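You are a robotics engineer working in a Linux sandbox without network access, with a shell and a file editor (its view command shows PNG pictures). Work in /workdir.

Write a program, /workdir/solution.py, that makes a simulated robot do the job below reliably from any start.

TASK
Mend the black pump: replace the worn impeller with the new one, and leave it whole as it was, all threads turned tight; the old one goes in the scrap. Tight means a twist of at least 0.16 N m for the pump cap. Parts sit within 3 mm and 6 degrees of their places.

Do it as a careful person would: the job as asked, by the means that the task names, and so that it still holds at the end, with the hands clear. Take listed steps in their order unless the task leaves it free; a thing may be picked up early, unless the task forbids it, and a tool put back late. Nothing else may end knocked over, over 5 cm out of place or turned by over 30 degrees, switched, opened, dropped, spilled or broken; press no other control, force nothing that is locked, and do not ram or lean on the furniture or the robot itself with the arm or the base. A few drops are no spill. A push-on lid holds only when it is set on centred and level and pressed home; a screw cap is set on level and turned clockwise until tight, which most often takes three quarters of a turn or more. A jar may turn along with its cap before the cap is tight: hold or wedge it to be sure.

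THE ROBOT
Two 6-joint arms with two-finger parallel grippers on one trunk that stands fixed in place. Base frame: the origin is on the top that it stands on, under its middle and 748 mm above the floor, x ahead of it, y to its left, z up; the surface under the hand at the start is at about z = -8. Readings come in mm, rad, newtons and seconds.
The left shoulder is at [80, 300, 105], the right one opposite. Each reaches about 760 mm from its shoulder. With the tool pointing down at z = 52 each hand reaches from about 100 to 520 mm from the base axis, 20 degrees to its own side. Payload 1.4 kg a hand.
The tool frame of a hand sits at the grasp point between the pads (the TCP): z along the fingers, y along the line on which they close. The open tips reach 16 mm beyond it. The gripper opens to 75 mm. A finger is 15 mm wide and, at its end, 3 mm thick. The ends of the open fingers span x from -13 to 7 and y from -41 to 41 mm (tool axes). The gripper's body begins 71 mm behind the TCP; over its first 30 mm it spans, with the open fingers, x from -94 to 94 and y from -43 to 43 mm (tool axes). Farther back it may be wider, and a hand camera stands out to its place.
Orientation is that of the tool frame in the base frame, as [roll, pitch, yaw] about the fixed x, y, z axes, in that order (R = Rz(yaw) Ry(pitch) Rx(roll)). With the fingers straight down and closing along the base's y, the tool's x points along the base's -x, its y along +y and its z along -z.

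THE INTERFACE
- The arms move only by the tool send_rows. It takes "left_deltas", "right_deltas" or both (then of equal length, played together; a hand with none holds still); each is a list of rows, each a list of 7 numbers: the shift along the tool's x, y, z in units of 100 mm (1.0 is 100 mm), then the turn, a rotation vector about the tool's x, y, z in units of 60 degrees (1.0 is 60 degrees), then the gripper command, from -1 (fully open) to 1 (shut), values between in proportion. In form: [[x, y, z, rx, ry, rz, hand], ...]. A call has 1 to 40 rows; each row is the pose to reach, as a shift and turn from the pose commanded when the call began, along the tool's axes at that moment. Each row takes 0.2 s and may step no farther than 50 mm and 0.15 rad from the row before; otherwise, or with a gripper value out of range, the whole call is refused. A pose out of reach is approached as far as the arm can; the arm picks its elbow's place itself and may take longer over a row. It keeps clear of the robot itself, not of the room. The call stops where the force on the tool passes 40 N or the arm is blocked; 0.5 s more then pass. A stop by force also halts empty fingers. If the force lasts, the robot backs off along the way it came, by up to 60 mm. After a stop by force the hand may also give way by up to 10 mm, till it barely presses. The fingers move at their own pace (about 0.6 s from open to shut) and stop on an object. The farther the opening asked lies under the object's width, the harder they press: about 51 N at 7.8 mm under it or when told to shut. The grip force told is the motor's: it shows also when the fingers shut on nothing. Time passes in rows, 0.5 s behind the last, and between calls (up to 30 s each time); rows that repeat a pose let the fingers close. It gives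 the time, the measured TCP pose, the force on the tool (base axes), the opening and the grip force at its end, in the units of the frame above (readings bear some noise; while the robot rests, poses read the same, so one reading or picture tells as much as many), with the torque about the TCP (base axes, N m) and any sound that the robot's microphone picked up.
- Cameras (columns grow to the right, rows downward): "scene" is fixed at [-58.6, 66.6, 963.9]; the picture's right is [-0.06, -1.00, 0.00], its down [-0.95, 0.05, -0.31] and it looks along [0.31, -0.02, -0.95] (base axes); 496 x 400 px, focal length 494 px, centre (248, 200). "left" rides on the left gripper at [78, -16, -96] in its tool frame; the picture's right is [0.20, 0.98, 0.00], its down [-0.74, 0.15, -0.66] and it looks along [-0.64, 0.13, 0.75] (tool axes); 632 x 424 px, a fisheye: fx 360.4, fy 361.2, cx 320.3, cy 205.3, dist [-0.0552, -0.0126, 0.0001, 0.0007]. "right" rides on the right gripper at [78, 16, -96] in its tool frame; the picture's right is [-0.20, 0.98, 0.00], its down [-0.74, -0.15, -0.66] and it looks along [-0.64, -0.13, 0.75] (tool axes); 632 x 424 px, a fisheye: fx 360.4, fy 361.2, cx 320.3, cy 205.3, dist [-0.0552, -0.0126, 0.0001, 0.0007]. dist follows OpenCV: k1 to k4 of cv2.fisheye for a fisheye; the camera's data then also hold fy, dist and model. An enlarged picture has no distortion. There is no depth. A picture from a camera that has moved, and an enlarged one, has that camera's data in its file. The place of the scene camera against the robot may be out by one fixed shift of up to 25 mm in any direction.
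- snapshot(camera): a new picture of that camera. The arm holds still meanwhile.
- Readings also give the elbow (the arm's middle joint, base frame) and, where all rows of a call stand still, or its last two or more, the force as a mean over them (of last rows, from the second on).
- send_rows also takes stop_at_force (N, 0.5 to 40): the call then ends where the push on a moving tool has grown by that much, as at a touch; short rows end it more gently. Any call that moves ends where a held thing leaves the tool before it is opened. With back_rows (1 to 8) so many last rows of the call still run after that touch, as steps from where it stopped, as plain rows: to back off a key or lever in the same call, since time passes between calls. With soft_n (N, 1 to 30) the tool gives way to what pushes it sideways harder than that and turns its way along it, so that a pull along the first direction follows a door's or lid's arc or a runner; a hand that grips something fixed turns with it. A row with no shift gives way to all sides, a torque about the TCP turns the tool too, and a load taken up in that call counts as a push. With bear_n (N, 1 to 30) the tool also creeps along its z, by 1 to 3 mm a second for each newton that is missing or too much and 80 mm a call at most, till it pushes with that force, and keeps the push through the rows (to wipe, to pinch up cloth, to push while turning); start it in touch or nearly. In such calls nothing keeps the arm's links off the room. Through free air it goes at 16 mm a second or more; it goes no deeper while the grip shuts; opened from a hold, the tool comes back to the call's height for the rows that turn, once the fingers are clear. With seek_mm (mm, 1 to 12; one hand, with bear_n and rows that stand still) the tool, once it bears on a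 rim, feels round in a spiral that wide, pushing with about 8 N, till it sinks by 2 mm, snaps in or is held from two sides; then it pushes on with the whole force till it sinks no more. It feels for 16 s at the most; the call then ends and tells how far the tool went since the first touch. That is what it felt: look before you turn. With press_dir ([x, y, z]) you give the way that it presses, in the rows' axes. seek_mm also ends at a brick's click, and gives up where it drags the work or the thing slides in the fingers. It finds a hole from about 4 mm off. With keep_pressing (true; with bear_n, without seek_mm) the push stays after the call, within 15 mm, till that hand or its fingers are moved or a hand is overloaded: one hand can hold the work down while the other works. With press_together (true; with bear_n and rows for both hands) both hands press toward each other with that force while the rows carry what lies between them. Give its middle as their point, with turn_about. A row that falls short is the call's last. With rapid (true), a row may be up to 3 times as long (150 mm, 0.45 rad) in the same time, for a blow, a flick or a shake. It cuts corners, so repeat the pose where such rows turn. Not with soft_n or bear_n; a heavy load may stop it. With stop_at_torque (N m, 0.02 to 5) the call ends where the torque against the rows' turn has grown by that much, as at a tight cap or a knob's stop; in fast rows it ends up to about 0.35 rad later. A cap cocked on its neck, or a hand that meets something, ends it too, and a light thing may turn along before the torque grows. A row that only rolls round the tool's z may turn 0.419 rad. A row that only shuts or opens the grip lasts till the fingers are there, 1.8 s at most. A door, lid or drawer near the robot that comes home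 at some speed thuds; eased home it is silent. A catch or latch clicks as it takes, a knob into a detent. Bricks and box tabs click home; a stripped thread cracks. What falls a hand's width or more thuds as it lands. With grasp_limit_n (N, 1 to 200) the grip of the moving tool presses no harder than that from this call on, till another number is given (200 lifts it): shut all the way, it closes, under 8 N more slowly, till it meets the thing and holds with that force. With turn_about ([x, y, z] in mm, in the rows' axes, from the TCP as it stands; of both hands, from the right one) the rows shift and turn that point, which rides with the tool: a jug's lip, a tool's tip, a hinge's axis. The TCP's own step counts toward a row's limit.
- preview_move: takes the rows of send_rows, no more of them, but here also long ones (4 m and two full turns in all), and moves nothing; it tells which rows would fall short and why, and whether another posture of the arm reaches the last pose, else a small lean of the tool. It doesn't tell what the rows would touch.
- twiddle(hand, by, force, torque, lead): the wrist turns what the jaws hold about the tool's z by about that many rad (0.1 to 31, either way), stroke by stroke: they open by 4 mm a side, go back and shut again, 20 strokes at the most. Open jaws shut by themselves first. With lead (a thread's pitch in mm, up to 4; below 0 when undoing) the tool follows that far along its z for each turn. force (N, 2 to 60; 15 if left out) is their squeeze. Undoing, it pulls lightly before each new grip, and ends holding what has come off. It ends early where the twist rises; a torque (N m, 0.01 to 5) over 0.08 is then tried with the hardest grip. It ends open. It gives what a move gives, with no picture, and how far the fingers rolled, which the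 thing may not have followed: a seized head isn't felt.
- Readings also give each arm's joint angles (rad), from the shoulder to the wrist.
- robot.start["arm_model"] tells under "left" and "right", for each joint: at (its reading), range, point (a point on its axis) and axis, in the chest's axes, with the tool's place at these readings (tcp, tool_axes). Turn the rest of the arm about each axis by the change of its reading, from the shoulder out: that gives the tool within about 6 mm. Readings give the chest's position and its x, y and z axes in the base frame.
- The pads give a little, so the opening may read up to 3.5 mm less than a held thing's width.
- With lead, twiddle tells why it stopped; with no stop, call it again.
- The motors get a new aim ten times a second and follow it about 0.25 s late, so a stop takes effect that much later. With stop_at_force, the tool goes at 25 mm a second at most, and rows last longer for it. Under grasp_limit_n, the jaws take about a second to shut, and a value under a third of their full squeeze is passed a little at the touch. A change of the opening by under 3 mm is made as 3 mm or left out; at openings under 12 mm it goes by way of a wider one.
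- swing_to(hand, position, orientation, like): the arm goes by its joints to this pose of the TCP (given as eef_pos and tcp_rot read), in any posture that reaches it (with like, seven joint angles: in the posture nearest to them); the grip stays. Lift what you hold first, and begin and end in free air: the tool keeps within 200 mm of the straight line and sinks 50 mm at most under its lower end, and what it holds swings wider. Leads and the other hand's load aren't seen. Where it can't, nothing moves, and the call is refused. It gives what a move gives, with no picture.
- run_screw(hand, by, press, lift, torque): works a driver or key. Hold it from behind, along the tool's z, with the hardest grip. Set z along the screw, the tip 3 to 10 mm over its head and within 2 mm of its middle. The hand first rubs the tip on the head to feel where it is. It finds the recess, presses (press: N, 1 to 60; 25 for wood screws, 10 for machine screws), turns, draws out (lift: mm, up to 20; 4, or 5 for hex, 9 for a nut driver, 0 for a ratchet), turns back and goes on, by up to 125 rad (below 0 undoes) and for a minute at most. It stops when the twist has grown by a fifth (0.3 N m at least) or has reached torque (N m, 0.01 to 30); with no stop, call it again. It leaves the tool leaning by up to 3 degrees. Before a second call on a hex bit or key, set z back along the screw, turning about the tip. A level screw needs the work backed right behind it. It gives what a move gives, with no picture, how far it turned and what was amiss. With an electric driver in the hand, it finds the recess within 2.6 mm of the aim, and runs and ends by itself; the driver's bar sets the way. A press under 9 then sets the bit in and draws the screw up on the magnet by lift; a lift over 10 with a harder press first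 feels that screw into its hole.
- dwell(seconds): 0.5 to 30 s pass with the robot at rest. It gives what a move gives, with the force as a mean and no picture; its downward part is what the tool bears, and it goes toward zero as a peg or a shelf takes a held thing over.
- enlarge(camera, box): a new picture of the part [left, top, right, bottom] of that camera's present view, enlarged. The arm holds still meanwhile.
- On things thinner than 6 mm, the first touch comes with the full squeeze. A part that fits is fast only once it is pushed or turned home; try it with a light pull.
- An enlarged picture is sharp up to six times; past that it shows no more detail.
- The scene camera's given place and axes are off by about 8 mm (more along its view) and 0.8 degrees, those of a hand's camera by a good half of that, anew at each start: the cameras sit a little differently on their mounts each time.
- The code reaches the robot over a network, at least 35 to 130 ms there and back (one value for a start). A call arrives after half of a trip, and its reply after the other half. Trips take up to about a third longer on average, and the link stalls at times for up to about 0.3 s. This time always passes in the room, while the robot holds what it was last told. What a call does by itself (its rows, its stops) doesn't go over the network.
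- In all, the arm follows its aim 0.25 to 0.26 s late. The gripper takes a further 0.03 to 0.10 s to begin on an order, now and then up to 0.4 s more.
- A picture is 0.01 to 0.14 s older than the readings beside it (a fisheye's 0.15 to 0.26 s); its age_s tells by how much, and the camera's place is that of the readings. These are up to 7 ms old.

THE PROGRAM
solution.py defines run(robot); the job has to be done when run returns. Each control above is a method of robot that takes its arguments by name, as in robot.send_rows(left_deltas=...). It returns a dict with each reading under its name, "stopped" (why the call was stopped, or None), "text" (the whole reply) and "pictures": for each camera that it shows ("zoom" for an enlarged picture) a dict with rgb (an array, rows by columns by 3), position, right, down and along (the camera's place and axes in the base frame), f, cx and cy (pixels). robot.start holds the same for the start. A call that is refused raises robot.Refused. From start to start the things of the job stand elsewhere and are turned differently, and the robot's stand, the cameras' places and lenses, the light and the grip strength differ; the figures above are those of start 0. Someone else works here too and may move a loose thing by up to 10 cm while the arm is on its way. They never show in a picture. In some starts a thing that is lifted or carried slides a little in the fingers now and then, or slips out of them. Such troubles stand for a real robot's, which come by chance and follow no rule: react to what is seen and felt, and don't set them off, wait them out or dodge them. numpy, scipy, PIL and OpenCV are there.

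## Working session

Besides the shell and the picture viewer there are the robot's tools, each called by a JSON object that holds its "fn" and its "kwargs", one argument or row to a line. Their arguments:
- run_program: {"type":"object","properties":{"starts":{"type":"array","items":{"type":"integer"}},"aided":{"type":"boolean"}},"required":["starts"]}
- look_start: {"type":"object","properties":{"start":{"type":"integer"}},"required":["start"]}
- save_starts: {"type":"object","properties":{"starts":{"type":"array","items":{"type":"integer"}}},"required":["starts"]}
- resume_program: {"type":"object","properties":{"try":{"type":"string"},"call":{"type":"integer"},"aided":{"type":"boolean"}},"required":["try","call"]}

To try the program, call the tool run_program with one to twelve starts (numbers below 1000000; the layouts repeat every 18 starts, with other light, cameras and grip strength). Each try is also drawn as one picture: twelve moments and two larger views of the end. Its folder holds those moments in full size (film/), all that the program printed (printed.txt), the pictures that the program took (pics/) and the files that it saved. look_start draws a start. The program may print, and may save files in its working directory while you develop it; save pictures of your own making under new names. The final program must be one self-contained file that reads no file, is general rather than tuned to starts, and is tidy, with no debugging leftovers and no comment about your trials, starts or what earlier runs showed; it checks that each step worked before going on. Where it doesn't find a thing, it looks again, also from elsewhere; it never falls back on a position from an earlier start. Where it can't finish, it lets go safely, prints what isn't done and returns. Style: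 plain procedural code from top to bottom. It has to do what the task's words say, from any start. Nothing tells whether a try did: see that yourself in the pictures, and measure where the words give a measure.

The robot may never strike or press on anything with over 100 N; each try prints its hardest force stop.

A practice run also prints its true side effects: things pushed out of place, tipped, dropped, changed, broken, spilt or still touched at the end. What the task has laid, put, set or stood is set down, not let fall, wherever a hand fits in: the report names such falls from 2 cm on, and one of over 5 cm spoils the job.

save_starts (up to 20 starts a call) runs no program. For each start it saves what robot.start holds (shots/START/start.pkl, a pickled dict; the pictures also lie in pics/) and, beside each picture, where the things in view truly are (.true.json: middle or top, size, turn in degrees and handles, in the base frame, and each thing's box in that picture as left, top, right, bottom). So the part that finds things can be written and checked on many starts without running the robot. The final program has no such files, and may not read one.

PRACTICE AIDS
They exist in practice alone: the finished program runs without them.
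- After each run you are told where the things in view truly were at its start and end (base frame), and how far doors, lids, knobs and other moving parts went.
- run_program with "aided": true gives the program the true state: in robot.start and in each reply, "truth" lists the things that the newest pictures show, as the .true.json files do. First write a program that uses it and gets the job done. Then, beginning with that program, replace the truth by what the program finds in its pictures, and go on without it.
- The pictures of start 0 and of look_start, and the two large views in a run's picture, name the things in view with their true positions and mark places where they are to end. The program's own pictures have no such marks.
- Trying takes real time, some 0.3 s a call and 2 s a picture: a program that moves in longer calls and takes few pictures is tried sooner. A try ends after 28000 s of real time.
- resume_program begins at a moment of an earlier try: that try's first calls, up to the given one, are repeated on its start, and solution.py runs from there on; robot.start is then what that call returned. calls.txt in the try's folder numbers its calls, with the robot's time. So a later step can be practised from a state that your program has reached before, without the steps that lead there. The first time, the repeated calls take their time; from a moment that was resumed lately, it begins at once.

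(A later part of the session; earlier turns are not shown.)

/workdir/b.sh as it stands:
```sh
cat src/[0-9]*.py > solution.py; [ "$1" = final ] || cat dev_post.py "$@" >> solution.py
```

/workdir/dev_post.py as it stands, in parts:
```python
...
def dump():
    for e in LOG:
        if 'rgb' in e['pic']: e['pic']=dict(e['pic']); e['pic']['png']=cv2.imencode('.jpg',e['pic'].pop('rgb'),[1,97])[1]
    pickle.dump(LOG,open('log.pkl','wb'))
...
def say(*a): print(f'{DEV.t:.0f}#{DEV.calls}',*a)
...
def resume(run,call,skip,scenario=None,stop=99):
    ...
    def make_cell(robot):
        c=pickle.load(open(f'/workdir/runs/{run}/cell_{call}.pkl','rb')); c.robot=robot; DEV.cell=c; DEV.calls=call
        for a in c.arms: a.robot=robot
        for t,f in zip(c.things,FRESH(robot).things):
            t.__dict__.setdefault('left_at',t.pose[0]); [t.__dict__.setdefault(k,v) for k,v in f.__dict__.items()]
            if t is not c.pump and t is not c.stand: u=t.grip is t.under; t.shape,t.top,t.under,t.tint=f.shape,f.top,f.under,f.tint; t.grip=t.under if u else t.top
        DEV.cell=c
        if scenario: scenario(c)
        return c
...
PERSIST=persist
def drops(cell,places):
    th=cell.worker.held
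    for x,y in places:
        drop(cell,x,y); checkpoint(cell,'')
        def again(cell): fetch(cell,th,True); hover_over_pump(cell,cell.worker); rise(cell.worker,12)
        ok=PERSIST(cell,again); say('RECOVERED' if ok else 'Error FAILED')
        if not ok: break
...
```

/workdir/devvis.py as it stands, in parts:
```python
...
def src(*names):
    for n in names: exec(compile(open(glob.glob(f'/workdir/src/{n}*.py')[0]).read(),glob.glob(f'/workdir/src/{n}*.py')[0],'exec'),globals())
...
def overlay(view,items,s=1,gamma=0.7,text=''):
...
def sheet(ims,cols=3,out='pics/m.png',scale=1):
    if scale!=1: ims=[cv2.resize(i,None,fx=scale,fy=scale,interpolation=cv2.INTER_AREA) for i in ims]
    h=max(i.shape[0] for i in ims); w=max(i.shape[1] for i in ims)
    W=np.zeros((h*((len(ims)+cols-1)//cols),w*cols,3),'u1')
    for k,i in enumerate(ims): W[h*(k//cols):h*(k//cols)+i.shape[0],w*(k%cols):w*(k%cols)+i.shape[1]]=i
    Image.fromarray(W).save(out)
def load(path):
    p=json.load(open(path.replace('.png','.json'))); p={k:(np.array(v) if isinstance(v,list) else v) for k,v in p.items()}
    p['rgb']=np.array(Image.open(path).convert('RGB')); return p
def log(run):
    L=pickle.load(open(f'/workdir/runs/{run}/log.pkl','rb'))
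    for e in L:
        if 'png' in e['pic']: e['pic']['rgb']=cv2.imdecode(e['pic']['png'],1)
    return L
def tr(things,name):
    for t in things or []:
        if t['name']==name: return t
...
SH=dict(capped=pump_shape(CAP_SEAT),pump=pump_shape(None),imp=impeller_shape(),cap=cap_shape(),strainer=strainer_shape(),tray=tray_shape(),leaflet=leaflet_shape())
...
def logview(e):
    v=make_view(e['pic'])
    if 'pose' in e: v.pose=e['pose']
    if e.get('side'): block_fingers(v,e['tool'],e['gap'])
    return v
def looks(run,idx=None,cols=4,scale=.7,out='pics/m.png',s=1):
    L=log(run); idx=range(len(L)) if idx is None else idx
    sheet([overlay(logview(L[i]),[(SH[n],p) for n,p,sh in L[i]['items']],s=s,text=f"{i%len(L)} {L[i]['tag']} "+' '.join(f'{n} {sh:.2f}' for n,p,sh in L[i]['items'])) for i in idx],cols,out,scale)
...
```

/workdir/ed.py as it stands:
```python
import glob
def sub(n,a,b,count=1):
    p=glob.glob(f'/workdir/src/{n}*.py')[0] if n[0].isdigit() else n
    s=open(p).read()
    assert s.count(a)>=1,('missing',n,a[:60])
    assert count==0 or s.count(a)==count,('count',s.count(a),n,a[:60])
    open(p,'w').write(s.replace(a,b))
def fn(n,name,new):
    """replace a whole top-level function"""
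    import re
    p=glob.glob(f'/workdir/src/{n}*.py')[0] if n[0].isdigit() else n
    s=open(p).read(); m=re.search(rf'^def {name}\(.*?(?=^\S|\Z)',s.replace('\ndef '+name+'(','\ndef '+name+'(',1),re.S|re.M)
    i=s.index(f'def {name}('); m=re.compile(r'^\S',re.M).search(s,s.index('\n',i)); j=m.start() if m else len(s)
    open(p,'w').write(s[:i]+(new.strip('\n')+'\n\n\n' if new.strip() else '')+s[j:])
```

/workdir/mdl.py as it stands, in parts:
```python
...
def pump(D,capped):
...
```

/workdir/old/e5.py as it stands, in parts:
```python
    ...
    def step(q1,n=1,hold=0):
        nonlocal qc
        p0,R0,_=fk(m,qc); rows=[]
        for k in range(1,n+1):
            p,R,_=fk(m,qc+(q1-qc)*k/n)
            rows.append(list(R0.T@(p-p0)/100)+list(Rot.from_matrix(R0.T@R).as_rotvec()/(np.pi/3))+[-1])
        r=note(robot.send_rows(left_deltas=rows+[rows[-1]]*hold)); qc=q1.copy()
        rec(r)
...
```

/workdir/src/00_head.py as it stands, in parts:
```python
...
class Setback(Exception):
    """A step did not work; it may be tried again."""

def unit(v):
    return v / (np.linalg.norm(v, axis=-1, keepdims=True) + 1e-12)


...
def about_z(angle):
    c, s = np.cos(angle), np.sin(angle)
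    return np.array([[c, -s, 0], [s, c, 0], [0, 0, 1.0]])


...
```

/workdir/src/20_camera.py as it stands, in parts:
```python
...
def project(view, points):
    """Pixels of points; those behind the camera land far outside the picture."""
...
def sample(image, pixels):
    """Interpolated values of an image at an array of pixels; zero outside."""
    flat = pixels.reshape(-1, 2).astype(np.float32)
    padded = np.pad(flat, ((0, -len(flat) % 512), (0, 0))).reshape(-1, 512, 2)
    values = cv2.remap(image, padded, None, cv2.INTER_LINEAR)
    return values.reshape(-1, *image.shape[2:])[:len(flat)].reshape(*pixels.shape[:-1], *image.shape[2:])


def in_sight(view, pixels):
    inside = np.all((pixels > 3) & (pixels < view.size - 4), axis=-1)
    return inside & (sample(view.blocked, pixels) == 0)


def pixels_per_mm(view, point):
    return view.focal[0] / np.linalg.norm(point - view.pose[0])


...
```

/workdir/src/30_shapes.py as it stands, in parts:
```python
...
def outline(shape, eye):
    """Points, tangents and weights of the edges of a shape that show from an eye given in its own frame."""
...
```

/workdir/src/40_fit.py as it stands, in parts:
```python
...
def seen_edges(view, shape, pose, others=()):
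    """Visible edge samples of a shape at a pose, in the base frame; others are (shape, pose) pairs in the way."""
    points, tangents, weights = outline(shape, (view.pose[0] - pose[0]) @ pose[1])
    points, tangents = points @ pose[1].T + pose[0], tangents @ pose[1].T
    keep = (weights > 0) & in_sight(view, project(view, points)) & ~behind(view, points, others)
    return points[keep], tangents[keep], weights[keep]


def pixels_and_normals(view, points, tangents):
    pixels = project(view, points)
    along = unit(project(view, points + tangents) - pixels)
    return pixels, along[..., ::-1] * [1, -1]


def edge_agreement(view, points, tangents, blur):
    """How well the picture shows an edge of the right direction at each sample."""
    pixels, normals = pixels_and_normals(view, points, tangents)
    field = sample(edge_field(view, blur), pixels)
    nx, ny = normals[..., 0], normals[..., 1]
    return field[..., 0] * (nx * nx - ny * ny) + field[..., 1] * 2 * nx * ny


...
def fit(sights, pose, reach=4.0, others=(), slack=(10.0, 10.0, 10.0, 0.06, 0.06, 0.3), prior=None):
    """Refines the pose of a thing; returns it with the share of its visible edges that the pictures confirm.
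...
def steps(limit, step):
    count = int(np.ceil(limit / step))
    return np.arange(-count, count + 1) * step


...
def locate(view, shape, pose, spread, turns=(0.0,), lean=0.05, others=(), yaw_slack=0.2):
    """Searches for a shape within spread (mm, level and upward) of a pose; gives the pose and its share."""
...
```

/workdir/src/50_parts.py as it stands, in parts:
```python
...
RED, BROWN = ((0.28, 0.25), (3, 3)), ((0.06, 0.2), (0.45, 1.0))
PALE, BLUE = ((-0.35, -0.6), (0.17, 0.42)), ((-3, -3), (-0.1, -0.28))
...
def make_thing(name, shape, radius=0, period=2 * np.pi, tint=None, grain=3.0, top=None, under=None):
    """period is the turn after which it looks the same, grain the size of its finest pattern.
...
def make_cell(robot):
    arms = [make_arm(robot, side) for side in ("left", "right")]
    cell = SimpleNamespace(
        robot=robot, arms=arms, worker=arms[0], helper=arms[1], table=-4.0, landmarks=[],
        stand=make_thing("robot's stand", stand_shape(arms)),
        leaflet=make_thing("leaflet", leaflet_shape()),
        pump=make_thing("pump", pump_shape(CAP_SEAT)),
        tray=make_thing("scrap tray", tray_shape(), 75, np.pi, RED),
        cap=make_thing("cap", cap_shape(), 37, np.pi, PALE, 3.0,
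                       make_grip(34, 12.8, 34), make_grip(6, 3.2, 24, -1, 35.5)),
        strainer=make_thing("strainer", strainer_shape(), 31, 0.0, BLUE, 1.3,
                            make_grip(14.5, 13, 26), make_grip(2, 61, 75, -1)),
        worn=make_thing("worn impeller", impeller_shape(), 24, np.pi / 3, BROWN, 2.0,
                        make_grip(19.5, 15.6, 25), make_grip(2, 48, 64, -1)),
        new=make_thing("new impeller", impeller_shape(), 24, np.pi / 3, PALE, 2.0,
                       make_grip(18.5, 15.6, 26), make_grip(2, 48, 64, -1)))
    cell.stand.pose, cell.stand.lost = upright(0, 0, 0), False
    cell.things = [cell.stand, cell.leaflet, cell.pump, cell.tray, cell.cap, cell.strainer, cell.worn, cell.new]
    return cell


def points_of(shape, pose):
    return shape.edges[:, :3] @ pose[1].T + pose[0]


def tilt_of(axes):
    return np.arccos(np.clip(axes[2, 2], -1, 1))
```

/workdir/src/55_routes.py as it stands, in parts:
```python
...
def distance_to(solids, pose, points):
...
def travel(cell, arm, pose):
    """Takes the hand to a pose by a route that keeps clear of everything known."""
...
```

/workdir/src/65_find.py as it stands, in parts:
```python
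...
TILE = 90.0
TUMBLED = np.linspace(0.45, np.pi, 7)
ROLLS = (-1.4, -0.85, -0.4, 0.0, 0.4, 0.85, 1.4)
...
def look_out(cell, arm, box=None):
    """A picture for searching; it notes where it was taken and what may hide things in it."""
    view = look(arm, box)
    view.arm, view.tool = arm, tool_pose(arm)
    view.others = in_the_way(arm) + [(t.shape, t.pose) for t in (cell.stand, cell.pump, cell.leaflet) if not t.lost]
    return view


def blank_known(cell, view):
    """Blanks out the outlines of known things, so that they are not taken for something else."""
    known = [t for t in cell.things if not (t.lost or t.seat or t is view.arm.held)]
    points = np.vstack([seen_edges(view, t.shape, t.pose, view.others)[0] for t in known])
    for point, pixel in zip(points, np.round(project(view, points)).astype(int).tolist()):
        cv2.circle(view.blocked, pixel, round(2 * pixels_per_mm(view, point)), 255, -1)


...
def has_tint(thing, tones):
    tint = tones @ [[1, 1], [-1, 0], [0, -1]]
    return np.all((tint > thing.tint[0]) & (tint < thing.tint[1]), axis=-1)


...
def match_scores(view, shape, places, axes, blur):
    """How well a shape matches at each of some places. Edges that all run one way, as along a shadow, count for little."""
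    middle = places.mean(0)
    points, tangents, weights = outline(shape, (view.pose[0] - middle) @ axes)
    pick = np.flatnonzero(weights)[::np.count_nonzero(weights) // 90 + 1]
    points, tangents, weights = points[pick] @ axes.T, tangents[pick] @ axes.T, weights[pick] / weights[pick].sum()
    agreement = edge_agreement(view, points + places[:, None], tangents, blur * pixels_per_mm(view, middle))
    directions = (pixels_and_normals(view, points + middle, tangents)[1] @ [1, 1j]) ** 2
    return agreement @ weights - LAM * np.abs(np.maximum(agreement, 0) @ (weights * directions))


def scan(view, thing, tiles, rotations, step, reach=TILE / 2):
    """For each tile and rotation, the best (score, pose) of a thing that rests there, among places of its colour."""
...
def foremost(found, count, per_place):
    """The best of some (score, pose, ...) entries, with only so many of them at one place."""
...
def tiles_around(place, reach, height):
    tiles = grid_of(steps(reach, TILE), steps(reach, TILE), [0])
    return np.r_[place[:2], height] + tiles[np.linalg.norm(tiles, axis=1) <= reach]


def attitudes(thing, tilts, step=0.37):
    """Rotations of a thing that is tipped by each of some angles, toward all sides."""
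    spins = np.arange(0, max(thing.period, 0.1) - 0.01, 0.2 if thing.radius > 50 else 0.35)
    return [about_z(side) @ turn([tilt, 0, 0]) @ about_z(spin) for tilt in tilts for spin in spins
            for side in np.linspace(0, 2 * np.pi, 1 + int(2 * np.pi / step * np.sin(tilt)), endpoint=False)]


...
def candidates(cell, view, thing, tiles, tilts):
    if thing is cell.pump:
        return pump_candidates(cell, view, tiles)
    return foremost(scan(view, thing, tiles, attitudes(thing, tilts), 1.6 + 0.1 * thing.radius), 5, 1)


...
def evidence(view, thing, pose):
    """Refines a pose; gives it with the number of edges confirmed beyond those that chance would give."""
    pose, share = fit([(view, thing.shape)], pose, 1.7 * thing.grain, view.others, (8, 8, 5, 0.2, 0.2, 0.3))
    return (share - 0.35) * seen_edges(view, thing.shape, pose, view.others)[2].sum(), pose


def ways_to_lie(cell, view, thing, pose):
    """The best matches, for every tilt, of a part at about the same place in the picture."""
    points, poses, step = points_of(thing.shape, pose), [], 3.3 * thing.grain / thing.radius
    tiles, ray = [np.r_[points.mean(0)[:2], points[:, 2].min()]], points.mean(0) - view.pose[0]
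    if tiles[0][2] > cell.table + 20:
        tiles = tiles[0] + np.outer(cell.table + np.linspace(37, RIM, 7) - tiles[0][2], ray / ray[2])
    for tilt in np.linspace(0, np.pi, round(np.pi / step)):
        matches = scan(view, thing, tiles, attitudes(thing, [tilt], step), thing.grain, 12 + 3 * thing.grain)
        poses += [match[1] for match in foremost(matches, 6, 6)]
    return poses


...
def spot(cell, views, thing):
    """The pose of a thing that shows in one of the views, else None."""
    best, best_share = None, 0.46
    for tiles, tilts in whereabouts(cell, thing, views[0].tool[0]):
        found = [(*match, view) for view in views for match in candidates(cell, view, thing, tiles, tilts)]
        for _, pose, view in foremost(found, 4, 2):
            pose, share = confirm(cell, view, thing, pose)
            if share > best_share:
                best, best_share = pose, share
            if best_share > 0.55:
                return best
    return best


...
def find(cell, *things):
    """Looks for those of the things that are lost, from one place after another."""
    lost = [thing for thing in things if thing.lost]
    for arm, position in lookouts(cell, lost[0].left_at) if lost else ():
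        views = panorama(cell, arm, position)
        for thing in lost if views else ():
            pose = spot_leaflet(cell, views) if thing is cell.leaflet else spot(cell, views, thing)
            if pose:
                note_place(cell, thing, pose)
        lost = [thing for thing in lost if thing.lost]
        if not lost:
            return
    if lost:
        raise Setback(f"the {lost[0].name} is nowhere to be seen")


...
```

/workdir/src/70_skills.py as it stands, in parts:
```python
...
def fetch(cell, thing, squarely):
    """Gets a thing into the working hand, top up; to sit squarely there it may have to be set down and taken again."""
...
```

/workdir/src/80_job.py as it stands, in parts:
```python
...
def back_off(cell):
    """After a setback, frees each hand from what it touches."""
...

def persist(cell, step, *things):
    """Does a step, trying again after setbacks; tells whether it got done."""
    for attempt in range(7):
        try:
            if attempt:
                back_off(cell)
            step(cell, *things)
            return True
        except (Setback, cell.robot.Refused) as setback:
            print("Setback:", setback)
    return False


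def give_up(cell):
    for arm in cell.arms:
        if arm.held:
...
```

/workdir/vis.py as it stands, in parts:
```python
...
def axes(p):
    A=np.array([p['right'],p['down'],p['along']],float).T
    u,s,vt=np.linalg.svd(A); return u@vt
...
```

```bash
cd /workdir && python - <<'E'
exec(open('ed.py').read())
fn('65','confirm','''
def credible(cell, view, thing, pose):
    """Whether a match has the thing's colour and lies where no other part is known to be."""
    points = points_of(thing.shape, pose)
    pixels = project(view, points.mean(0) + np.vstack([part * (points - points.mean(0)) for part in (0.4, 0.8)]))
    seen = in_sight(view, pixels)
    if thing.tint and has_tint(thing, sample(view.tone, pixels))[seen].sum() <= 0.4 * seen.sum():
        return False
    return not any(np.linalg.norm(t.pose[0] - pose[0]) < 30 for t in cell.things if t.grip and not (t.lost or t.seat))


def confirm(cell, view, thing, pose):
    """Enlarges a candidate; gives its pose and its share, marked down if it is hidden or edge-on."""
    travel(cell, view.arm, view.tool)
    pixels = project(view, points_of(thing.shape, pose))
    middle, half = (pixels.max(0) + pixels.min(0)) / 2, max(45, 0.8 * np.ptp(pixels, axis=0).max())
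    close = look_out(cell, view.arm, np.clip([middle - half, middle + half], 0, view.size).astype(int).ravel().tolist())
    rivals = ways_to_lie(cell, close, thing, pose) if thing.grip and thing.pose else []
    blank_known(cell, close)
    if rivals:
        pose = max((evidence(close, thing, start) for start in (pose, *rivals)), key=lambda found: found[0])[1]
    spread = (10, 1 if thing is cell.tray and view.arm is cell.worker else 8)
    lean = 0.05 if tilt_of(pose[1]) < 0.2 else 0.3
    pose, share = locate(close, thing.shape, pose, spread, steps(min(0.24, thing.period), 0.08), lean, close.others)
    eye = (close.pose[0] - pose[0]) @ pose[1]
    shown = seen_edges(close, thing.shape, pose, close.others)[2].sum() / outline(thing.shape, eye)[2].sum()
    return pose, share * min(1, 2 * shown, 0.75 + abs(unit(eye)[2])) * credible(cell, close, thing, pose)
''')
sub('65','in foremost(found, 4, 2):','in foremost(found, 8 if len(tilts) > 3 else 4, 2):')
E
cat > /tmp/t4.py <<'E'
exec(open('devvis.py').read()); src('55','60','65')
TH={'new impeller':make_thing('n',SH['imp'],24,np.pi/3,PALE,2),'scrap':make_thing('t',SH['tray'],75,np.pi,RED),'pump cap':make_thing('c',SH['cap'],37,np.pi,PALE)}
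for f in sorted(glob.glob('runs/045_*/log.pkl'))[int(sys.argv[1])::2]:
    L=log(f.split('/')[1]); W=[i for i,e in enumerate(L) if e['pic']['rgb'].shape[0]==424]
    G=np.split(W,np.flatnonzero(np.diff(W)>1)+1); out=[]
    T={}
    for e in L[::-1]: T.update({t['name']:t for t in e['truth'] if 'centre' in t})
    z=T['new impeller']['centre'][2]-9
    for n,g in (('pump cap',G[0][-7:]),('new impeller',G[1][-7:]),('scrap',G[1][-7:])):
        V=[logview(L[i]) for i in g]
        for v in V: v.others=[]
        for LAM in (0,.8):
            if n=='pump cap': found=[m for v in V for m in foremost(scan(v,TH[n],np.vstack([tiles_around(L[g[0]]['tool'][0],600,z+72+l) for l in(-12,12)]),[about_z(k*np.pi/4) for k in range(4)],6.5),5,1)]
            else: found=[m for v in V for m in foremost(scan(v,TH[n],tiles_around(L[g[0]]['tool'][0],600,z),attitudes(TH[n],[0]),1.6+.1*TH[n].radius),5,1)]
            out.append(next((k for k,(s,p) in enumerate(foremost(found,15,1)) if np.linalg.norm(p[0][:2]-T[n]['centre'][:2])<55),'-'))
    print(f.split('/')[1],out,flush=True)
E
python /tmp/t4.py 0 > /tmp/o0 & python /tmp/t4.py 1 > /tmp/o1; wait; cat /tmp/o0 /tmp/o1
```

```text
Still running in the background as job /tmp/bash_jobs.1000/ade182fb112a (pid 4258).
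```

```bash
cat /tmp/o0 /tmp/o1; tail -5 /tmp/bash_jobs.1000/ade182fb112a/stderr
```

```text
045_start54 [1, 1, 4, 8, 0, 0]
045_start58 ['-', '-', 0, 0, 0, 0]
045_start61 [6, '-', 0, 0, 0, 0]
045_start63 [3, 3, 0, 0, 0, 0]
045_start66 [6, '-', 0, 0, 0, 0]
045_start68 [11, '-', 0, 0, 0, 0]
045_start55 [0, 2, 8, 13, 0, 0]
045_start59 [10, '-', 0, 0, 0, 0]
045_start62 [1, 2, 0, 3, 0, 0]
045_start65 [2, 2, 3, 3, 0, 0]
045_start67 [0, 0, '-', '-', 0, 0]
045_start71 ['-', '-', 0, 0, 0, 0]
```

```bash
cd /workdir && python - <<'E'
exec(open('ed.py').read())
sub('65','''    """How well a shape matches at each of some places. Edges that all run one way, as along a shadow, count for little."""''','''    """How well a shape matches at some places. Tipped, it may pass for any long edge, so one-way matches count less."""''')
sub('65','''    return agreement @ weights - LAM * np.abs(np.maximum(agreement, 0) @ (weights * directions))
''','''    one_way = np.abs(np.maximum(agreement, 0) @ (weights * directions))
    return agreement @ weights - (0.8 * one_way if tilt_of(axes) > 0.1 else 0)
''')
E
cat > /tmp/x.py <<'E'
resume('046_start64',260,99,lambda c:drops(c,[(-42,5),(52,-10),(-44,3),(55,5)]),0)
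E
sh b.sh /tmp/x.py
```

```text
(no output)
```

{"fn": "resume_program", "kwargs": {
  "try": "046_start64",
  "call": 260,
  "aided": true
}}

```text
start 64: the program ran to its end; ended at 5214 s after 1840 calls; force stops 0; side effects: pump impeller worn was dropped, not set down; picture: runs/054_start64/film.png
truly, at the start (base frame, mm): new impeller middle [226.0, -76.0, 11.0], turned 131.0 degrees; pump cap middle [282.0, 118.0, 93.0], turned 8.0 degrees; scrap tray top [439.0, 244.0, 3.0], turned -161.0 degrees; scrap middle [439.0, 244.0, 11.0], turned -161.0 degrees; leaflet middle [513.0, -60.0, 131.0], turned -148.0 degrees
truly, at the end (base frame, mm): new impeller middle [226.0, -76.0, 11.0], turned 131.0 degrees; coin strainer middle [207.0, -7.0, 9.0], turned -157.0 degrees; pump cap middle [297.0, 341.0, 20.0], turned -171.0 degrees; worn impeller middle [438.0, 155.0, 12.0], turned -64.0 degrees; scrap tray top [439.0, 244.0, 3.0], turned -161.0 degrees; scrap middle [439.0, 244.0, 11.0], turned -161.0 degrees; leaflet middle [590.0, -5.0, 131.0], turned -143.0 degrees
331#262 MOVED worn impeller [316.0, 142.0, 112.0] [348.0, 185.0, 13.0] 6 | 334#264 DROP worn impeller -42 5 T[348, 185, 13]y-55t6 | Setback: the worn impeller has slid in the fingers | 538#400 RECOVER [8501s cpu 5778, 0 pecks, 384 pics]
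```

```bash
cd /workdir && cut -c1-130 runs/054_start64/dev.txt | grep -v "preview\|BACK\|MOVED\|hold" | head -80
```

```text
334#264 DROP worn impeller -42 5 T[348, 185, 13]y-55t6
362#303 panorama left [314.1 142.2 162.7] 7 to pic 6
442#324  confirm worn [346.  183.8   4.2] t5 0.78 pic 11
442#324 found worn impeller [346.  183.8   4.2] y5t5 T[348, 185, 13]y-55t6
442#325 take left worn impeller T[348, 185, 13]y-55t6
463#340  at [-0.9  1.3 30. 
Setback: the worn impeller has slid in the fingers
503#366 let go worn impeller [280.  249.3   2.1] T[282, 250, 11]y-89t0
503#367 take left worn impeller T[282, 250, 11]y-89t0
516#383  at [-2.8 -0.7 29.6
538#400 RECOVERED
544#404 DROP worn impeller 52 -10 T[221, 29, 13]y-147t5
570#443 panorama left [237.7  88.1 162.7] 7 to pic 28
656#464  confirm worn [218.2  29.6   5.4] t6 0.71 pic 33
656#464 found worn impeller [218.2  29.6   5.4] y32t6 T[221, 29, 13]y-147t5
656#465 take left worn impeller T[221, 29, 13]y-147t5
679#482  at [-1.9  0.7 28.9
696#498 RECOVERED
703#502 DROP worn impeller -44 3 T[438, 155, 12]y-64t136
731#541 panorama left [313.7 144.4 162.7] 7 to pic 46
1117#678 panorama left [188.  221.5 162.7] 7 to pic 77
1177#697  confirm worn [361.5  53.7  64.9] t142 0.51 pic 81
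1488#784 found worn impeller [361.5  53.7  64.9] y-111t142 T[438, 155, 12]y-64t136
1500#787 take right worn impeller T[438, 155, 12]y-64t136
Setback: the worn impeller is not where it was
Setback: no clear way for the right arm
Setback: no clear way for the right arm
Setback: no clear way for the right arm
Setback: no clear way for the right arm
1563#845 panorama left [313.7 144.4 162.7] 7 to pic 109
1959#980 panorama left [188.  221.5 162.7] 7 to pic 140
2359#1087  confirm worn [235.  142.9  64.6] t110 0.41 pic 164
2394#1123 panorama left [210.1 297.1 165. ] 7 to pic 171
2639#1197  confirm worn [326.7  69.9 104.2] t124 0.41 pic 188
2806#1266 panorama right [ 210.1 -296.9  165. ] 7 to pic 202
2884#1290  confirm worn [417.  109.2  22.5] t134 0.42 pic 208
2947#1310  confirm worn [423.4 116.7  18.9] t135 0.44 pic 213
2971#1322  confirm worn [415.5 106.6  24.4] t134 0.41 pic 216
3159#1401 panorama left [257.7 136.  162.7] 7 to pic 233
3600#1541 panorama right [247.2  53.4 162.7] 7 to pic 264
Setback: the worn impeller is nowhere to be seen
3972#1683 panorama left [313.7 144.4 162.7] 7 to pic 295
4362#1818 panorama left [188.  221.5 162.7] 7 to pic 326
4392#1827  confirm worn [232.3 150.2  73.8] t104 0.41 pic 328
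4791#1962 panorama left [210.1 297.1 165. ] 7 to pic 357
4847#1979  confirm worn [304.9  77.7  93.9] t145 0.47 pic 361
5035#2036  confirm worn [336.9  39.2 100.5] t96 0.43 pic 374
5167#2068 found worn impeller [304.9  77.7  93.9] y-141t145 T[438, 155, 12]y-64t136
5180#2071 take right worn impeller T[438, 155, 12]y-64t136
5210#2097  at [-1.3 -0.2  7.8
Setback: the fingers have missed the worn impeller
5214#2100 Error FAILED
The pump is mended.
```

```bash
cd /workdir && python - <<'E'
exec(open('devvis.py').read())
L=log('054_start64')
print([(i,e['items'][-1][1][0].astype(int).tolist(),round(e['items'][-1][2],2)) for i,e in enumerate(L) if e['items'] and np.linalg.norm(e['items'][-1][1][0][:2]-(436,153))<40])
last=None
for i,e in enumerate(L):
    t=tr(e['truth'],'leaflet')
    if t and t['centre']!=last: print(i,e['t'],t['centre']); last=t['centre']
idx=[i for i,e in enumerate(L) if e['items'] and np.linalg.norm(e['items'][-1][1][0][:2]-(436,153))<40][:3]
looks('054_start64',[42,44,74,81,213]+idx,4,0.5)
E
```

```text
[(57, [410, 159, 29], np.float64(0.28)), (61, [417, 160, 29], np.float64(0.34)), (116, [437, 161, 24], np.float64(0.25)), (117, [433, 162, 25], np.float64(0.38)), (120, [428, 163, 28], np.float64(0.3)), (127, [403, 138, 82], np.float64(0.32)), (213, [423, 116, 18], np.float64(0.44)), (238, [444, 160, 20], np.float64(0.37)), (239, [435, 156, 29], np.float64(0.27)), (245, [434, 155, 28], np.float64(0.25)), (248, [444, 159, 19], np.float64(0.38)), (251, [399, 145, 71], np.float64(0.31)), (269, [416, 139, 26], np.float64(0.32)), (273, [409, 140, 30], np.float64(0.32)), (303, [446, 155, 15], np.float64(0.37)), (308, [422, 157, 25], np.float64(0.26)), (311, [411, 155, 28], np.float64(0.37))]
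0 343.0 [513.0, -60.0, 131.0]
102 1509.8 [590.0, -5.0, 131.0]
```

View /workdir/pics/m.png

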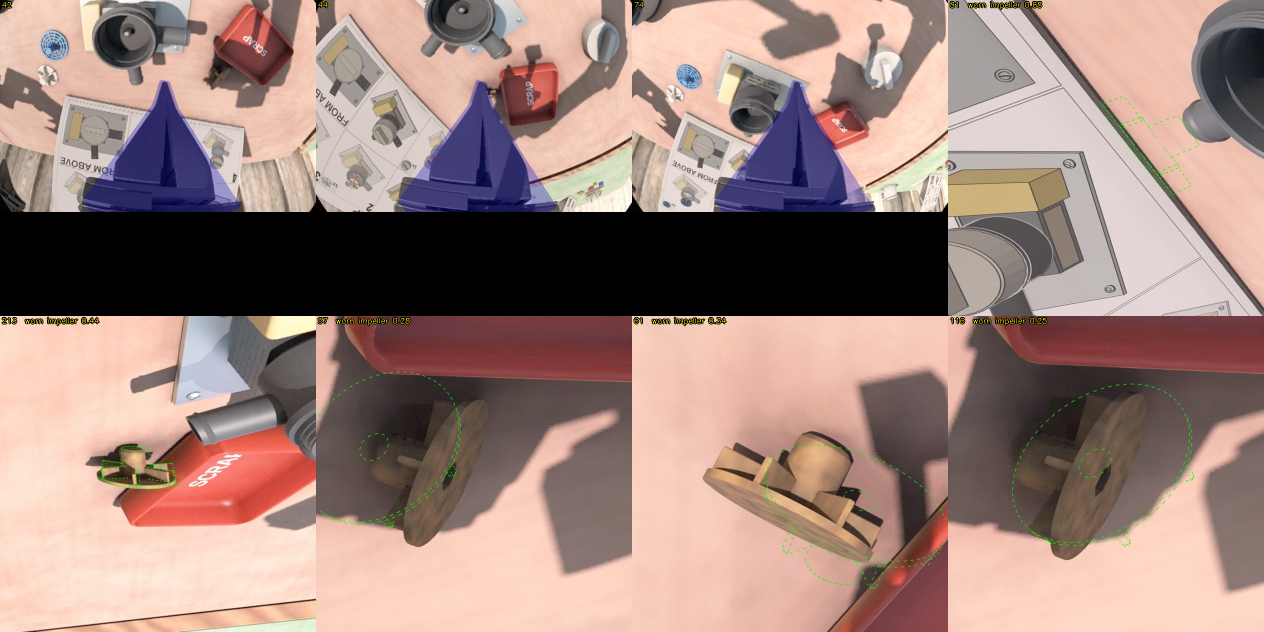

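```bash
cd /workdir && cat > /tmp/t2.py <<'E'
exec(open('devvis.py').read()); src('55','60','65')
run='054_start64'; L=pickle.load(open(f'runs/{run}/log.pkl','rb')); c=pickle.load(open(sorted(glob.glob(f'runs/{run}/cell_*.pkl'))[-1],'rb'))
keep={i:L[i] for i in (57,61,116,117,120,238,245,248,303,213)}
L2=pickle.load(open(f'runs/053_start64/log.pkl','rb')); keep.update({-i:L2[i] for i in (176,177,200,247)})
pickle.dump((keep,c),open('/workdir/tumbled.pkl','wb'))
E
python /tmp/t2.py; cat > /tmp/t2.py <<'E'
exec(open('devvis.py').read()); src('55','60','65')
L,c=pickle.load(open('tumbled.pkl','rb')); th=c.worn; c.worker.held=None; ims=[]
for i in (57,61,116,117,238,245,248,303):
    e=L[i]; e['pic']['rgb']=cv2.imdecode(e['pic']['png'],1); v=logview(e); look=lambda *a:v; look_out(c,c.worker)
    m=scan(v,th,[np.array([436,154,c.table])],attitudes(th,[2.37],.1),1.5,12)
    R=[(*evidence(v,th,p),s) for s,p in foremost(m,40,40)]; k=int(np.argmax([r[0] for r in R])); ev,p,s=R[k]
    sh=fit([(v,th.shape)],p,1.5)[1]
    print(i,'rank',k,'score',round(s,2),'top',round(R[0][2],2),'ev',round(ev),'share',round(sh,2),'centre',points_of(th.shape,p).mean(0),points_of(th.shape,p)[:,2].min().round(1),'got',round(evidence(v,th,e['items'][-1][1])[0]),round(e['items'][-1][2],2))
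    ims.append(overlay(v,[(th.shape,p)]))
sheet(ims,4,scale=.5); print(c.table)
E
python /tmp/t2.py
```

```text
57 rank 0 score 0.54 top 0.54 ev 38 share 0.59 centre [440.33 156.26  19.38] 1.7 got -8 0.28
61 rank 17 score 0.64 top 0.76 ev -1 share 0.35 centre [432.42 166.77  24.71] 4.2 got 0 0.34
116 rank 0 score 0.54 top 0.54 ev 40 share 0.6 centre [440.55 155.99  19.58] 1.9 got -12 0.25
117 rank 11 score 0.62 top 0.73 ev 58 share 0.71 centre [439.81 157.03  17.93] 0.3 got -1 0.38
238 rank 1 score 0.41 top 0.44 ev 49 share 0.65 centre [442.37 159.36  15.62] -2.0 got 4 0.37
245 rank 7 score 0.42 top 0.5 ev 29 share 0.53 centre [441.09 156.69  18.16] 0.5 got -12 0.25
248 rank 7 score 0.37 top 0.5 ev 48 share 0.66 centre [441.87 158.44  15.31] -2.3 got 1 0.38
303 rank 27 score 0.36 top 0.58 ev 37 share 0.59 centre [439.91 156.5   19.08] 1.4 got 2 0.37
2.729872415743003
```

View /workdir/pics/m.png

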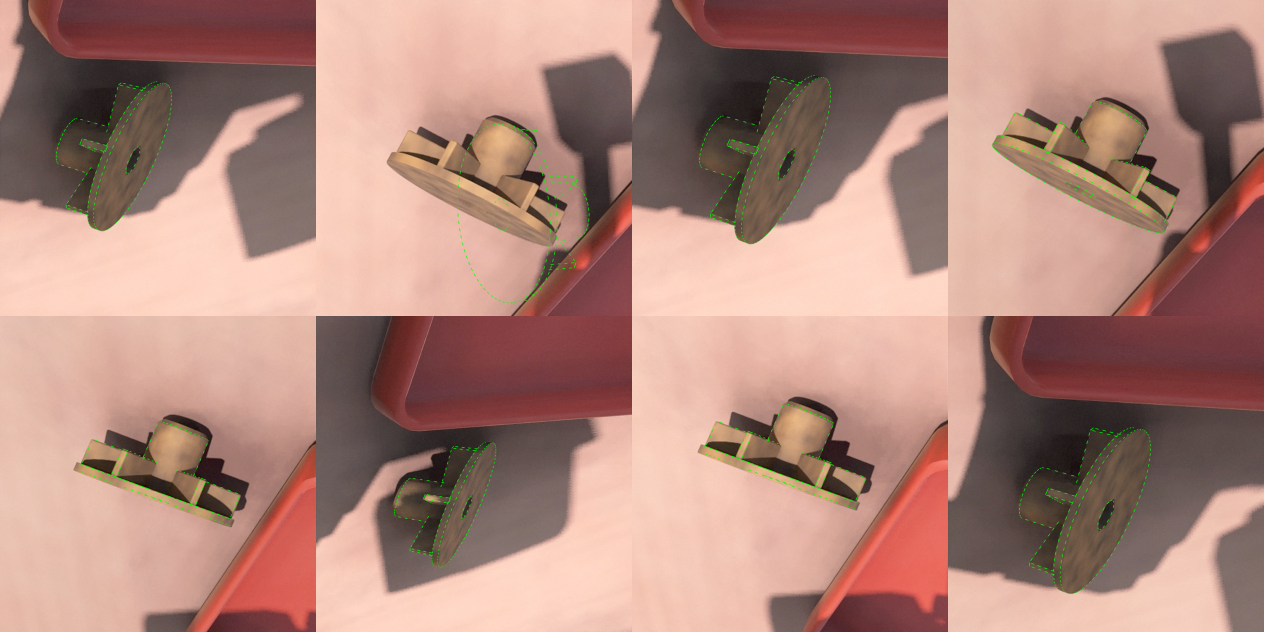

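```bash
cd /workdir && cat > /tmp/ms.py <<'E'
def match_scores(view, shape, places, axes, blur):
    middle = places.mean(0)
    points, tangents, weights = outline(shape, (view.pose[0] - middle) @ axes); W=weights.sum()/150
    pick = np.flatnonzero(weights)[::np.count_nonzero(weights) // NP + 1]
    points, tangents, weights = points[pick] @ axes.T, tangents[pick] @ axes.T, weights[pick] / weights[pick].sum()
    agreement = np.minimum(edge_agreement(view, points + places[:, None], tangents, blur * pixels_per_mm(view, middle)),CLIP)
    directions = (pixels_and_normals(view, points + middle, tangents)[1] @ [1, 1j]) ** 2
    one_way = np.abs(np.maximum(agreement, 0) @ (weights * directions))
    return (agreement @ weights - (LAM * one_way if tilt_of(axes) > 0.1 else 0))*W**POW
E
cat > /tmp/t2.py <<'E'
exec(open('devvis.py').read()); src('55','60','65'); exec(open('/tmp/ms.py').read())
L,c=pickle.load(open('tumbled.pkl','rb')); c.worker.held=None; V={}
for i in (57,61,117,238,245,303,-176,-177):
    e=L[i]; e['pic']['rgb']=cv2.imdecode(e['pic']['png'],1); v=logview(e); look=lambda *a:v; V[i]=look_out(c,c.worker)
for LAM,POW,CLIP,NP,st,g in eval(sys.argv[1]):
    out=[]
    for i,v in V.items():
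        th=c.worn if i>0 else c.new
        m=scan(v,th,[np.array([436,154,c.table] if i>0 else [126,-3,c.table])],attitudes(th,[2.3],st),g,18)
        R=[evidence(v,th,p)[0] for s,p in foremost(m,20,20)]
        out.append(f"{next((k for k,r in enumerate(R) if r>25),'-')}({max(R):.0f})")
    print(LAM,POW,CLIP,NP,st,g,*out,flush=True)
E
python /tmp/t2.py "[(.8,0,9,90,.275,2),(0,0,9,90,.275,2),(0,.5,9,90,.275,2),(0,1,9,90,.275,2),(.4,1,9,90,.275,2)]" & python /tmp/t2.py "[(0,.5,.7,90,.275,2),(0,.5,9,90,.18,2),(0,.5,9,90,.18,1.4),(.8,1,9,90,.275,2)]"; wait
```

```text
0.8 0 9 90 0.275 2 -(-5) -(-1) -(3) 1(49) -(-12) -(-8) -(4) 17(43)
0 0.5 0.7 90 0.275 2 0(38) -(11) 0(58) 0(49) -(-9) 0(37) 5(41) 0(43)
0 0 9 90 0.275 2 11(38) -(15) 0(58) 0(49) 14(29) 18(37) 7(41) 2(44)
0 0.5 9 90 0.18 2 0(38) -(17) 0(58) 0(49) 1(29) -(2) 0(41) 0(44)
0 0.5 9 90 0.275 2 7(38) -(15) 0(58) 0(49) 7(29) 8(37) 5(41) 0(44)
0 0.5 9 90 0.18 1.4 0(38) -(18) 0(58) 0(49) 1(29) 0(37) 0(41) 0(44)
0 1 9 90 0.275 2 2(38) -(15) 0(58) 0(49) 2(29) 0(37) 5(41) 0(44)
0.8 1 9 90 0.275 2 5(38) -(-1) 12(58) 1(49) 16(29) 10(37) 17(41) 2(43)
0.4 1 9 90 0.275 2 0(38) -(14) 0(58) 0(49) 7(29) 3(37) 3(41) 0(43)
```

```bash
cd /workdir && cat > /tmp/t3.py <<'E'
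exec(open('devvis.py').read()); src('55','60','65'); exec(open('/tmp/ms.py').read()); CLIP,NP=9,90
_,c=pickle.load(open('tumbled.pkl','rb')); c.worker.held=None
for run,n,idx,T,at in eval(sys.argv[1]):
  L=pickle.load(open(f'runs/{run}_start64/log.pkl','rb')); th=getattr(c,n); c.new.lost=n=='new'
  for i in idx: L[i]['pic']['rgb']=cv2.imdecode(L[i]['pic']['png'],1)
  for LAM,POW in ((.8,0),(0,1),(.4,1),(.8,1)):
    found=[]; t=time.time()
    for i in idx:
        v=logview(L[i]); look=lambda *a:v; look_out(c,c.worker); blank_known(c,v)
        found+=[(*m,i) for m in candidates(c,v,th,tiles_around(np.array(at),330,c.table),[2.37,np.pi])]
    print(n,LAM,POW,f'{time.time()-t:.0f}s',' '.join(f"{s:.2f}{'*' if np.linalg.norm(points_of(th.shape,p).mean(0)[:2]-T)<20 else ''}" for s,p,i in foremost(found,10,2)),flush=True)
E
python /tmp/t3.py "[('053','worn',(22,23,24),(337,258),(315,143)),('053','new',(165,166,167),(124,-3),(236,89))]" >/tmp/o0 & python /tmp/t3.py "[('054','worn',(41,42,43,45,46),(440,156),(315,143))]"; wait; cat /tmp/o0
```

```text
worn 0.8 0 72s 0.71 0.69* 0.52 0.47 0.46* 0.41 0.41 0.36 0.36 0.35
worn 0 1 72s 1.10 1.01 0.94 0.91 0.89 0.87 0.86 0.85 0.85 0.84
worn 0.4 1 71s 0.68 0.63 0.62 0.60 0.58 0.56 0.52 0.52 0.52 0.51*
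worn 0.8 1 67s 0.50* 0.48 0.38 0.37 0.36* 0.36 0.35 0.32 0.32 0.28
worn 0.8 0 42s 0.69 0.62 0.48* 0.40 0.37 0.36 0.35 0.34* 0.33 0.31
worn 0 1 45s 0.90 0.90 0.88 0.87 0.86 0.85 0.79 0.79 0.76 0.64
worn 0.4 1 42s 0.64 0.57 0.56 0.55 0.55 0.51 0.49 0.49 0.47 0.47
worn 0.8 1 43s 0.47 0.43 0.39 0.38* 0.36 0.30 0.29* 0.28 0.28 0.26
new 0.8 0 25s 0.75* 0.72* 0.50 0.49 0.47 0.39 0.38 0.37 0.29 0.28
new 0 1 23s 1.03 0.92 0.77* 0.76* 0.76 0.67 0.66 0.59 0.56 0.54
new 0.4 1 27s 0.64* 0.64 0.60 0.54 0.44 0.44 0.42 0.37 0.36 0.36
new 0.8 1 28s 0.60* 0.57* 0.40 0.35 0.34 0.30 0.28 0.27 0.26 0.25
```

```bash
cd /workdir && python - <<'E'
exec(open('ed.py').read())
fn('65','match_scores','''
def match_scores(view, shape, places, axes, blur):
    """How much of a shape matches at some places. Tipped and seen from afar, it must not pass for any long edge."""
    middle = places.mean(0)
    points, tangents, weights = outline(shape, (view.pose[0] - middle) @ axes)
    stride = np.count_nonzero(weights) // 90 + 1
    pick = np.flatnonzero(weights)[::stride]
    points, tangents, weights = points[pick] @ axes.T, tangents[pick] @ axes.T, weights[pick] * stride
    agreement = edge_agreement(view, points + places[:, None], tangents, blur * pixels_per_mm(view, middle))
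    if view.fisheye is None or tilt_of(axes) < 0.1:
        return agreement @ weights
    directions = (pixels_and_normals(view, points + middle, tangents)[1] @ [1, 1j]) ** 2
    return agreement @ weights - 0.8 * np.abs(np.maximum(agreement, 0) @ (weights * directions))
''')
sub('65','TUMBLED = np.linspace(0.45, np.pi, 7)','TUMBLED = (0.7, 1.57, 2.0, 2.42, np.pi)')
sub('65','3.3 * thing.grain / thing.radius','2.6 * thing.grain / thing.radius')
sub('65','foremost(matches, 6, 6)','foremost(matches, 8, 8)')
sub('50','BLUE, 1.3,','BLUE, 1.5,')
sub('65','''    """Whether a match has the thing's colour and lies where no other part is known to be."""''','''    """Whether a match has the thing's colour, rests on something and lies where no other part is known to be."""''')
sub('65','''    return not any(np.linalg.norm(t.pose[0] - pose[0]) < 30''','''    if thing.grip and points[:, 2].min() > cell.table + 25 and distance_to(cell.pump.shape.solids, cell.pump.pose, points).min() > 8:
        return False
    return not any(np.linalg.norm(t.pose[0] - pose[0]) < 30''')
sub('65','in foremost(found, 8 if len(tilts) > 3 else 4, 2):','in foremost(found, 7 if tilts is TUMBLED else 4, 2):')
sub('65','raise Setback(f"the {lost[0].name} is nowhere','raise NotFound(f"the {lost[0].name} is nowhere')
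sub('00','''def unit(v):''','''class NotFound(Setback):
    """A search from all places has not shown a thing."""


def unit(v):''')
fn('80','persist','''
def persist(cell, step, *things):
    """Does a step, trying again after setbacks; tells whether it got done."""
    setbacks = 0
    while setbacks < 10:
        try:
            if setbacks:
                back_off(cell)
            step(cell, *things)
            return True
        except (Setback, cell.robot.Refused) as setback:
            print("Setback:", setback)
            setbacks += 5 if isinstance(setback, NotFound) else 1
    return False
''')
E
cat > /tmp/x.py <<'E'
def sc(c):
    def again(c): fetch(c,c.worn,True)
    say('RECOV',PERSIST(c,again))
resume('054_start64',503,99,sc,0)
E
ls runs/054_start64/*.pkl; grep -n "DROP\|BACK" runs/054_start64/dev.txt | head -8; grep -E " 70[0-9]\.[0-9] s" runs/054_start64/calls.txt
```

```text
runs/054_start64/cell_267.pkl
runs/054_start64/cell_345.pkl
runs/054_start64/cell_388.pkl
runs/054_start64/cell_407.pkl
runs/054_start64/cell_487.pkl
runs/054_start64/cell_505.pkl
runs/054_start64/log.pkl
2:334#264 DROP worn impeller -42 5 T[348, 185, 13]y-55t6
3:334#264 BACK OFF pic -1
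12:481#352 BACK OFF pic 15
20:544#404 DROP worn impeller 52 -10 T[221, 29, 13]y-147t5
21:544#404 BACK OFF pic 21
31:703#502 DROP worn impeller -44 3 T[438, 155, 12]y-64t136
32:703#502 BACK OFF pic 39
41:1510#794 BACK OFF pic 102
500 700.2 s send_rows
501 702.8 s dwell
502 702.9 s snapshot
503 703.8 s send_rows
504 705.8 s send_rows
505 706.7 s send_rows
506 707.9 s send_rows
507 708.1 s preview_move
508 708.2 s preview_move
```

```bash
cd /workdir && sed -i 's/,503,/,505,/' /tmp/x.py && sed -i 's/t.shape,t.top,t.under,t.tint=f.shape,f.top,f.under,f.tint/t.shape,t.top,t.under,t.tint,t.grain=f.shape,f.top,f.under,f.tint,f.grain/' dev_post.py && sed -i 's/^def sc(c):/_nf=NotFound\nclass NotFound(Exception): pass\ndef sc(c):/' /tmp/x.py && sh b.sh /tmp/x.py
```

```text
(no output)
```

{"fn": "resume_program", "kwargs": {
  "try": "054_start64",
  "call": 505,
  "aided": true
}}

```text
start 64: the program ran to its end; ended at 1055 s after 185 calls; force stops 0; side effects: pump impeller worn is still touched; picture: runs/055_start64/film.png
truly, at the start (base frame, mm): new impeller middle [226.0, -76.0, 11.0], turned 131.0 degrees; pump cap middle [282.0, 118.0, 93.0], turned 8.0 degrees; scrap tray top [439.0, 244.0, 3.0], turned -161.0 degrees; scrap middle [439.0, 244.0, 11.0], turned -161.0 degrees; leaflet middle [513.0, -60.0, 131.0], turned -148.0 degrees
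truly, at the end (base frame, mm): new impeller middle [226.0, -76.0, 11.0], turned 131.0 degrees; coin strainer middle [207.0, -7.0, 9.0], turned -157.0 degrees; pump cap middle [297.0, 341.0, 20.0], turned -171.0 degrees; worn impeller middle [279.0, -41.0, 40.0], turned -13.0 degrees; scrap tray top [438.0, 247.0, 3.0], turned -161.0 degrees; leaflet middle [513.0, -60.0, 131.0], turned -148.0 degrees; scrap middle [438.0, 247.0, 11.0], turned -161.0 degrees
1034#672 MOVED worn impeller [278.0, -10.0, 11.0] [278.0, -40.0, 11.0] 0 | 1055#690 RECOV True | The pump is mended. [550s cpu 325, 0 pecks, 26 pics]
```

```bash
cd /workdir && cut -c1-130 runs/055_start64/dev.txt | grep -v "preview\|BACK\|MOVED" | head -60
```

```text
731#541 panorama left [313.7 144.4 162.7] 7 to pic 6
916#581  confirm worn [444.2 158.   23.5] t136 0.63 pic 16
916#581 found worn impeller [444.2 158.   23.5] y-64t136 T[438, 155, 12]y-64t136
916#582 take left worn impeller T[438, 155, 12]y-64t136
950#607  at [-0.7  0.7 11.3
956#612 hold worn [ 0.1 -0.4  1.7][ 1.   2.9 -0.9] T[449, 150, 38]y-63t139
962#618 take right worn impeller T[251, -12, 279]y0t90
987#641  at [-2.   0.8 29.5
994#646 let go worn impeller [251.4   1.7 282.7] T[252, -12, 279]y1t90
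1002#651 hold worn [0.6 0.4 0.4][-0.2 -0.3 -0.2] T[252, -12, 279]y1t90
1020#663 let go worn impeller [281.4 -19.6  -1.6] T[278, -10, 11]y-13t0
1026#667 take left worn impeller T[278, -10, 11]y-13t0
1050#685  at [-1.1  0.7 28.9
1055#690 hold worn [-0.2 -1.9 -0.6][-0.2 -0.  -0.6] T[279, -41, 40]y-13t0
1055#690 RECOV True
The pump is mended.
```

```bash
cd /workdir && cp -r src bak/src_055 && sh b.sh
```

```text
(no output)
```

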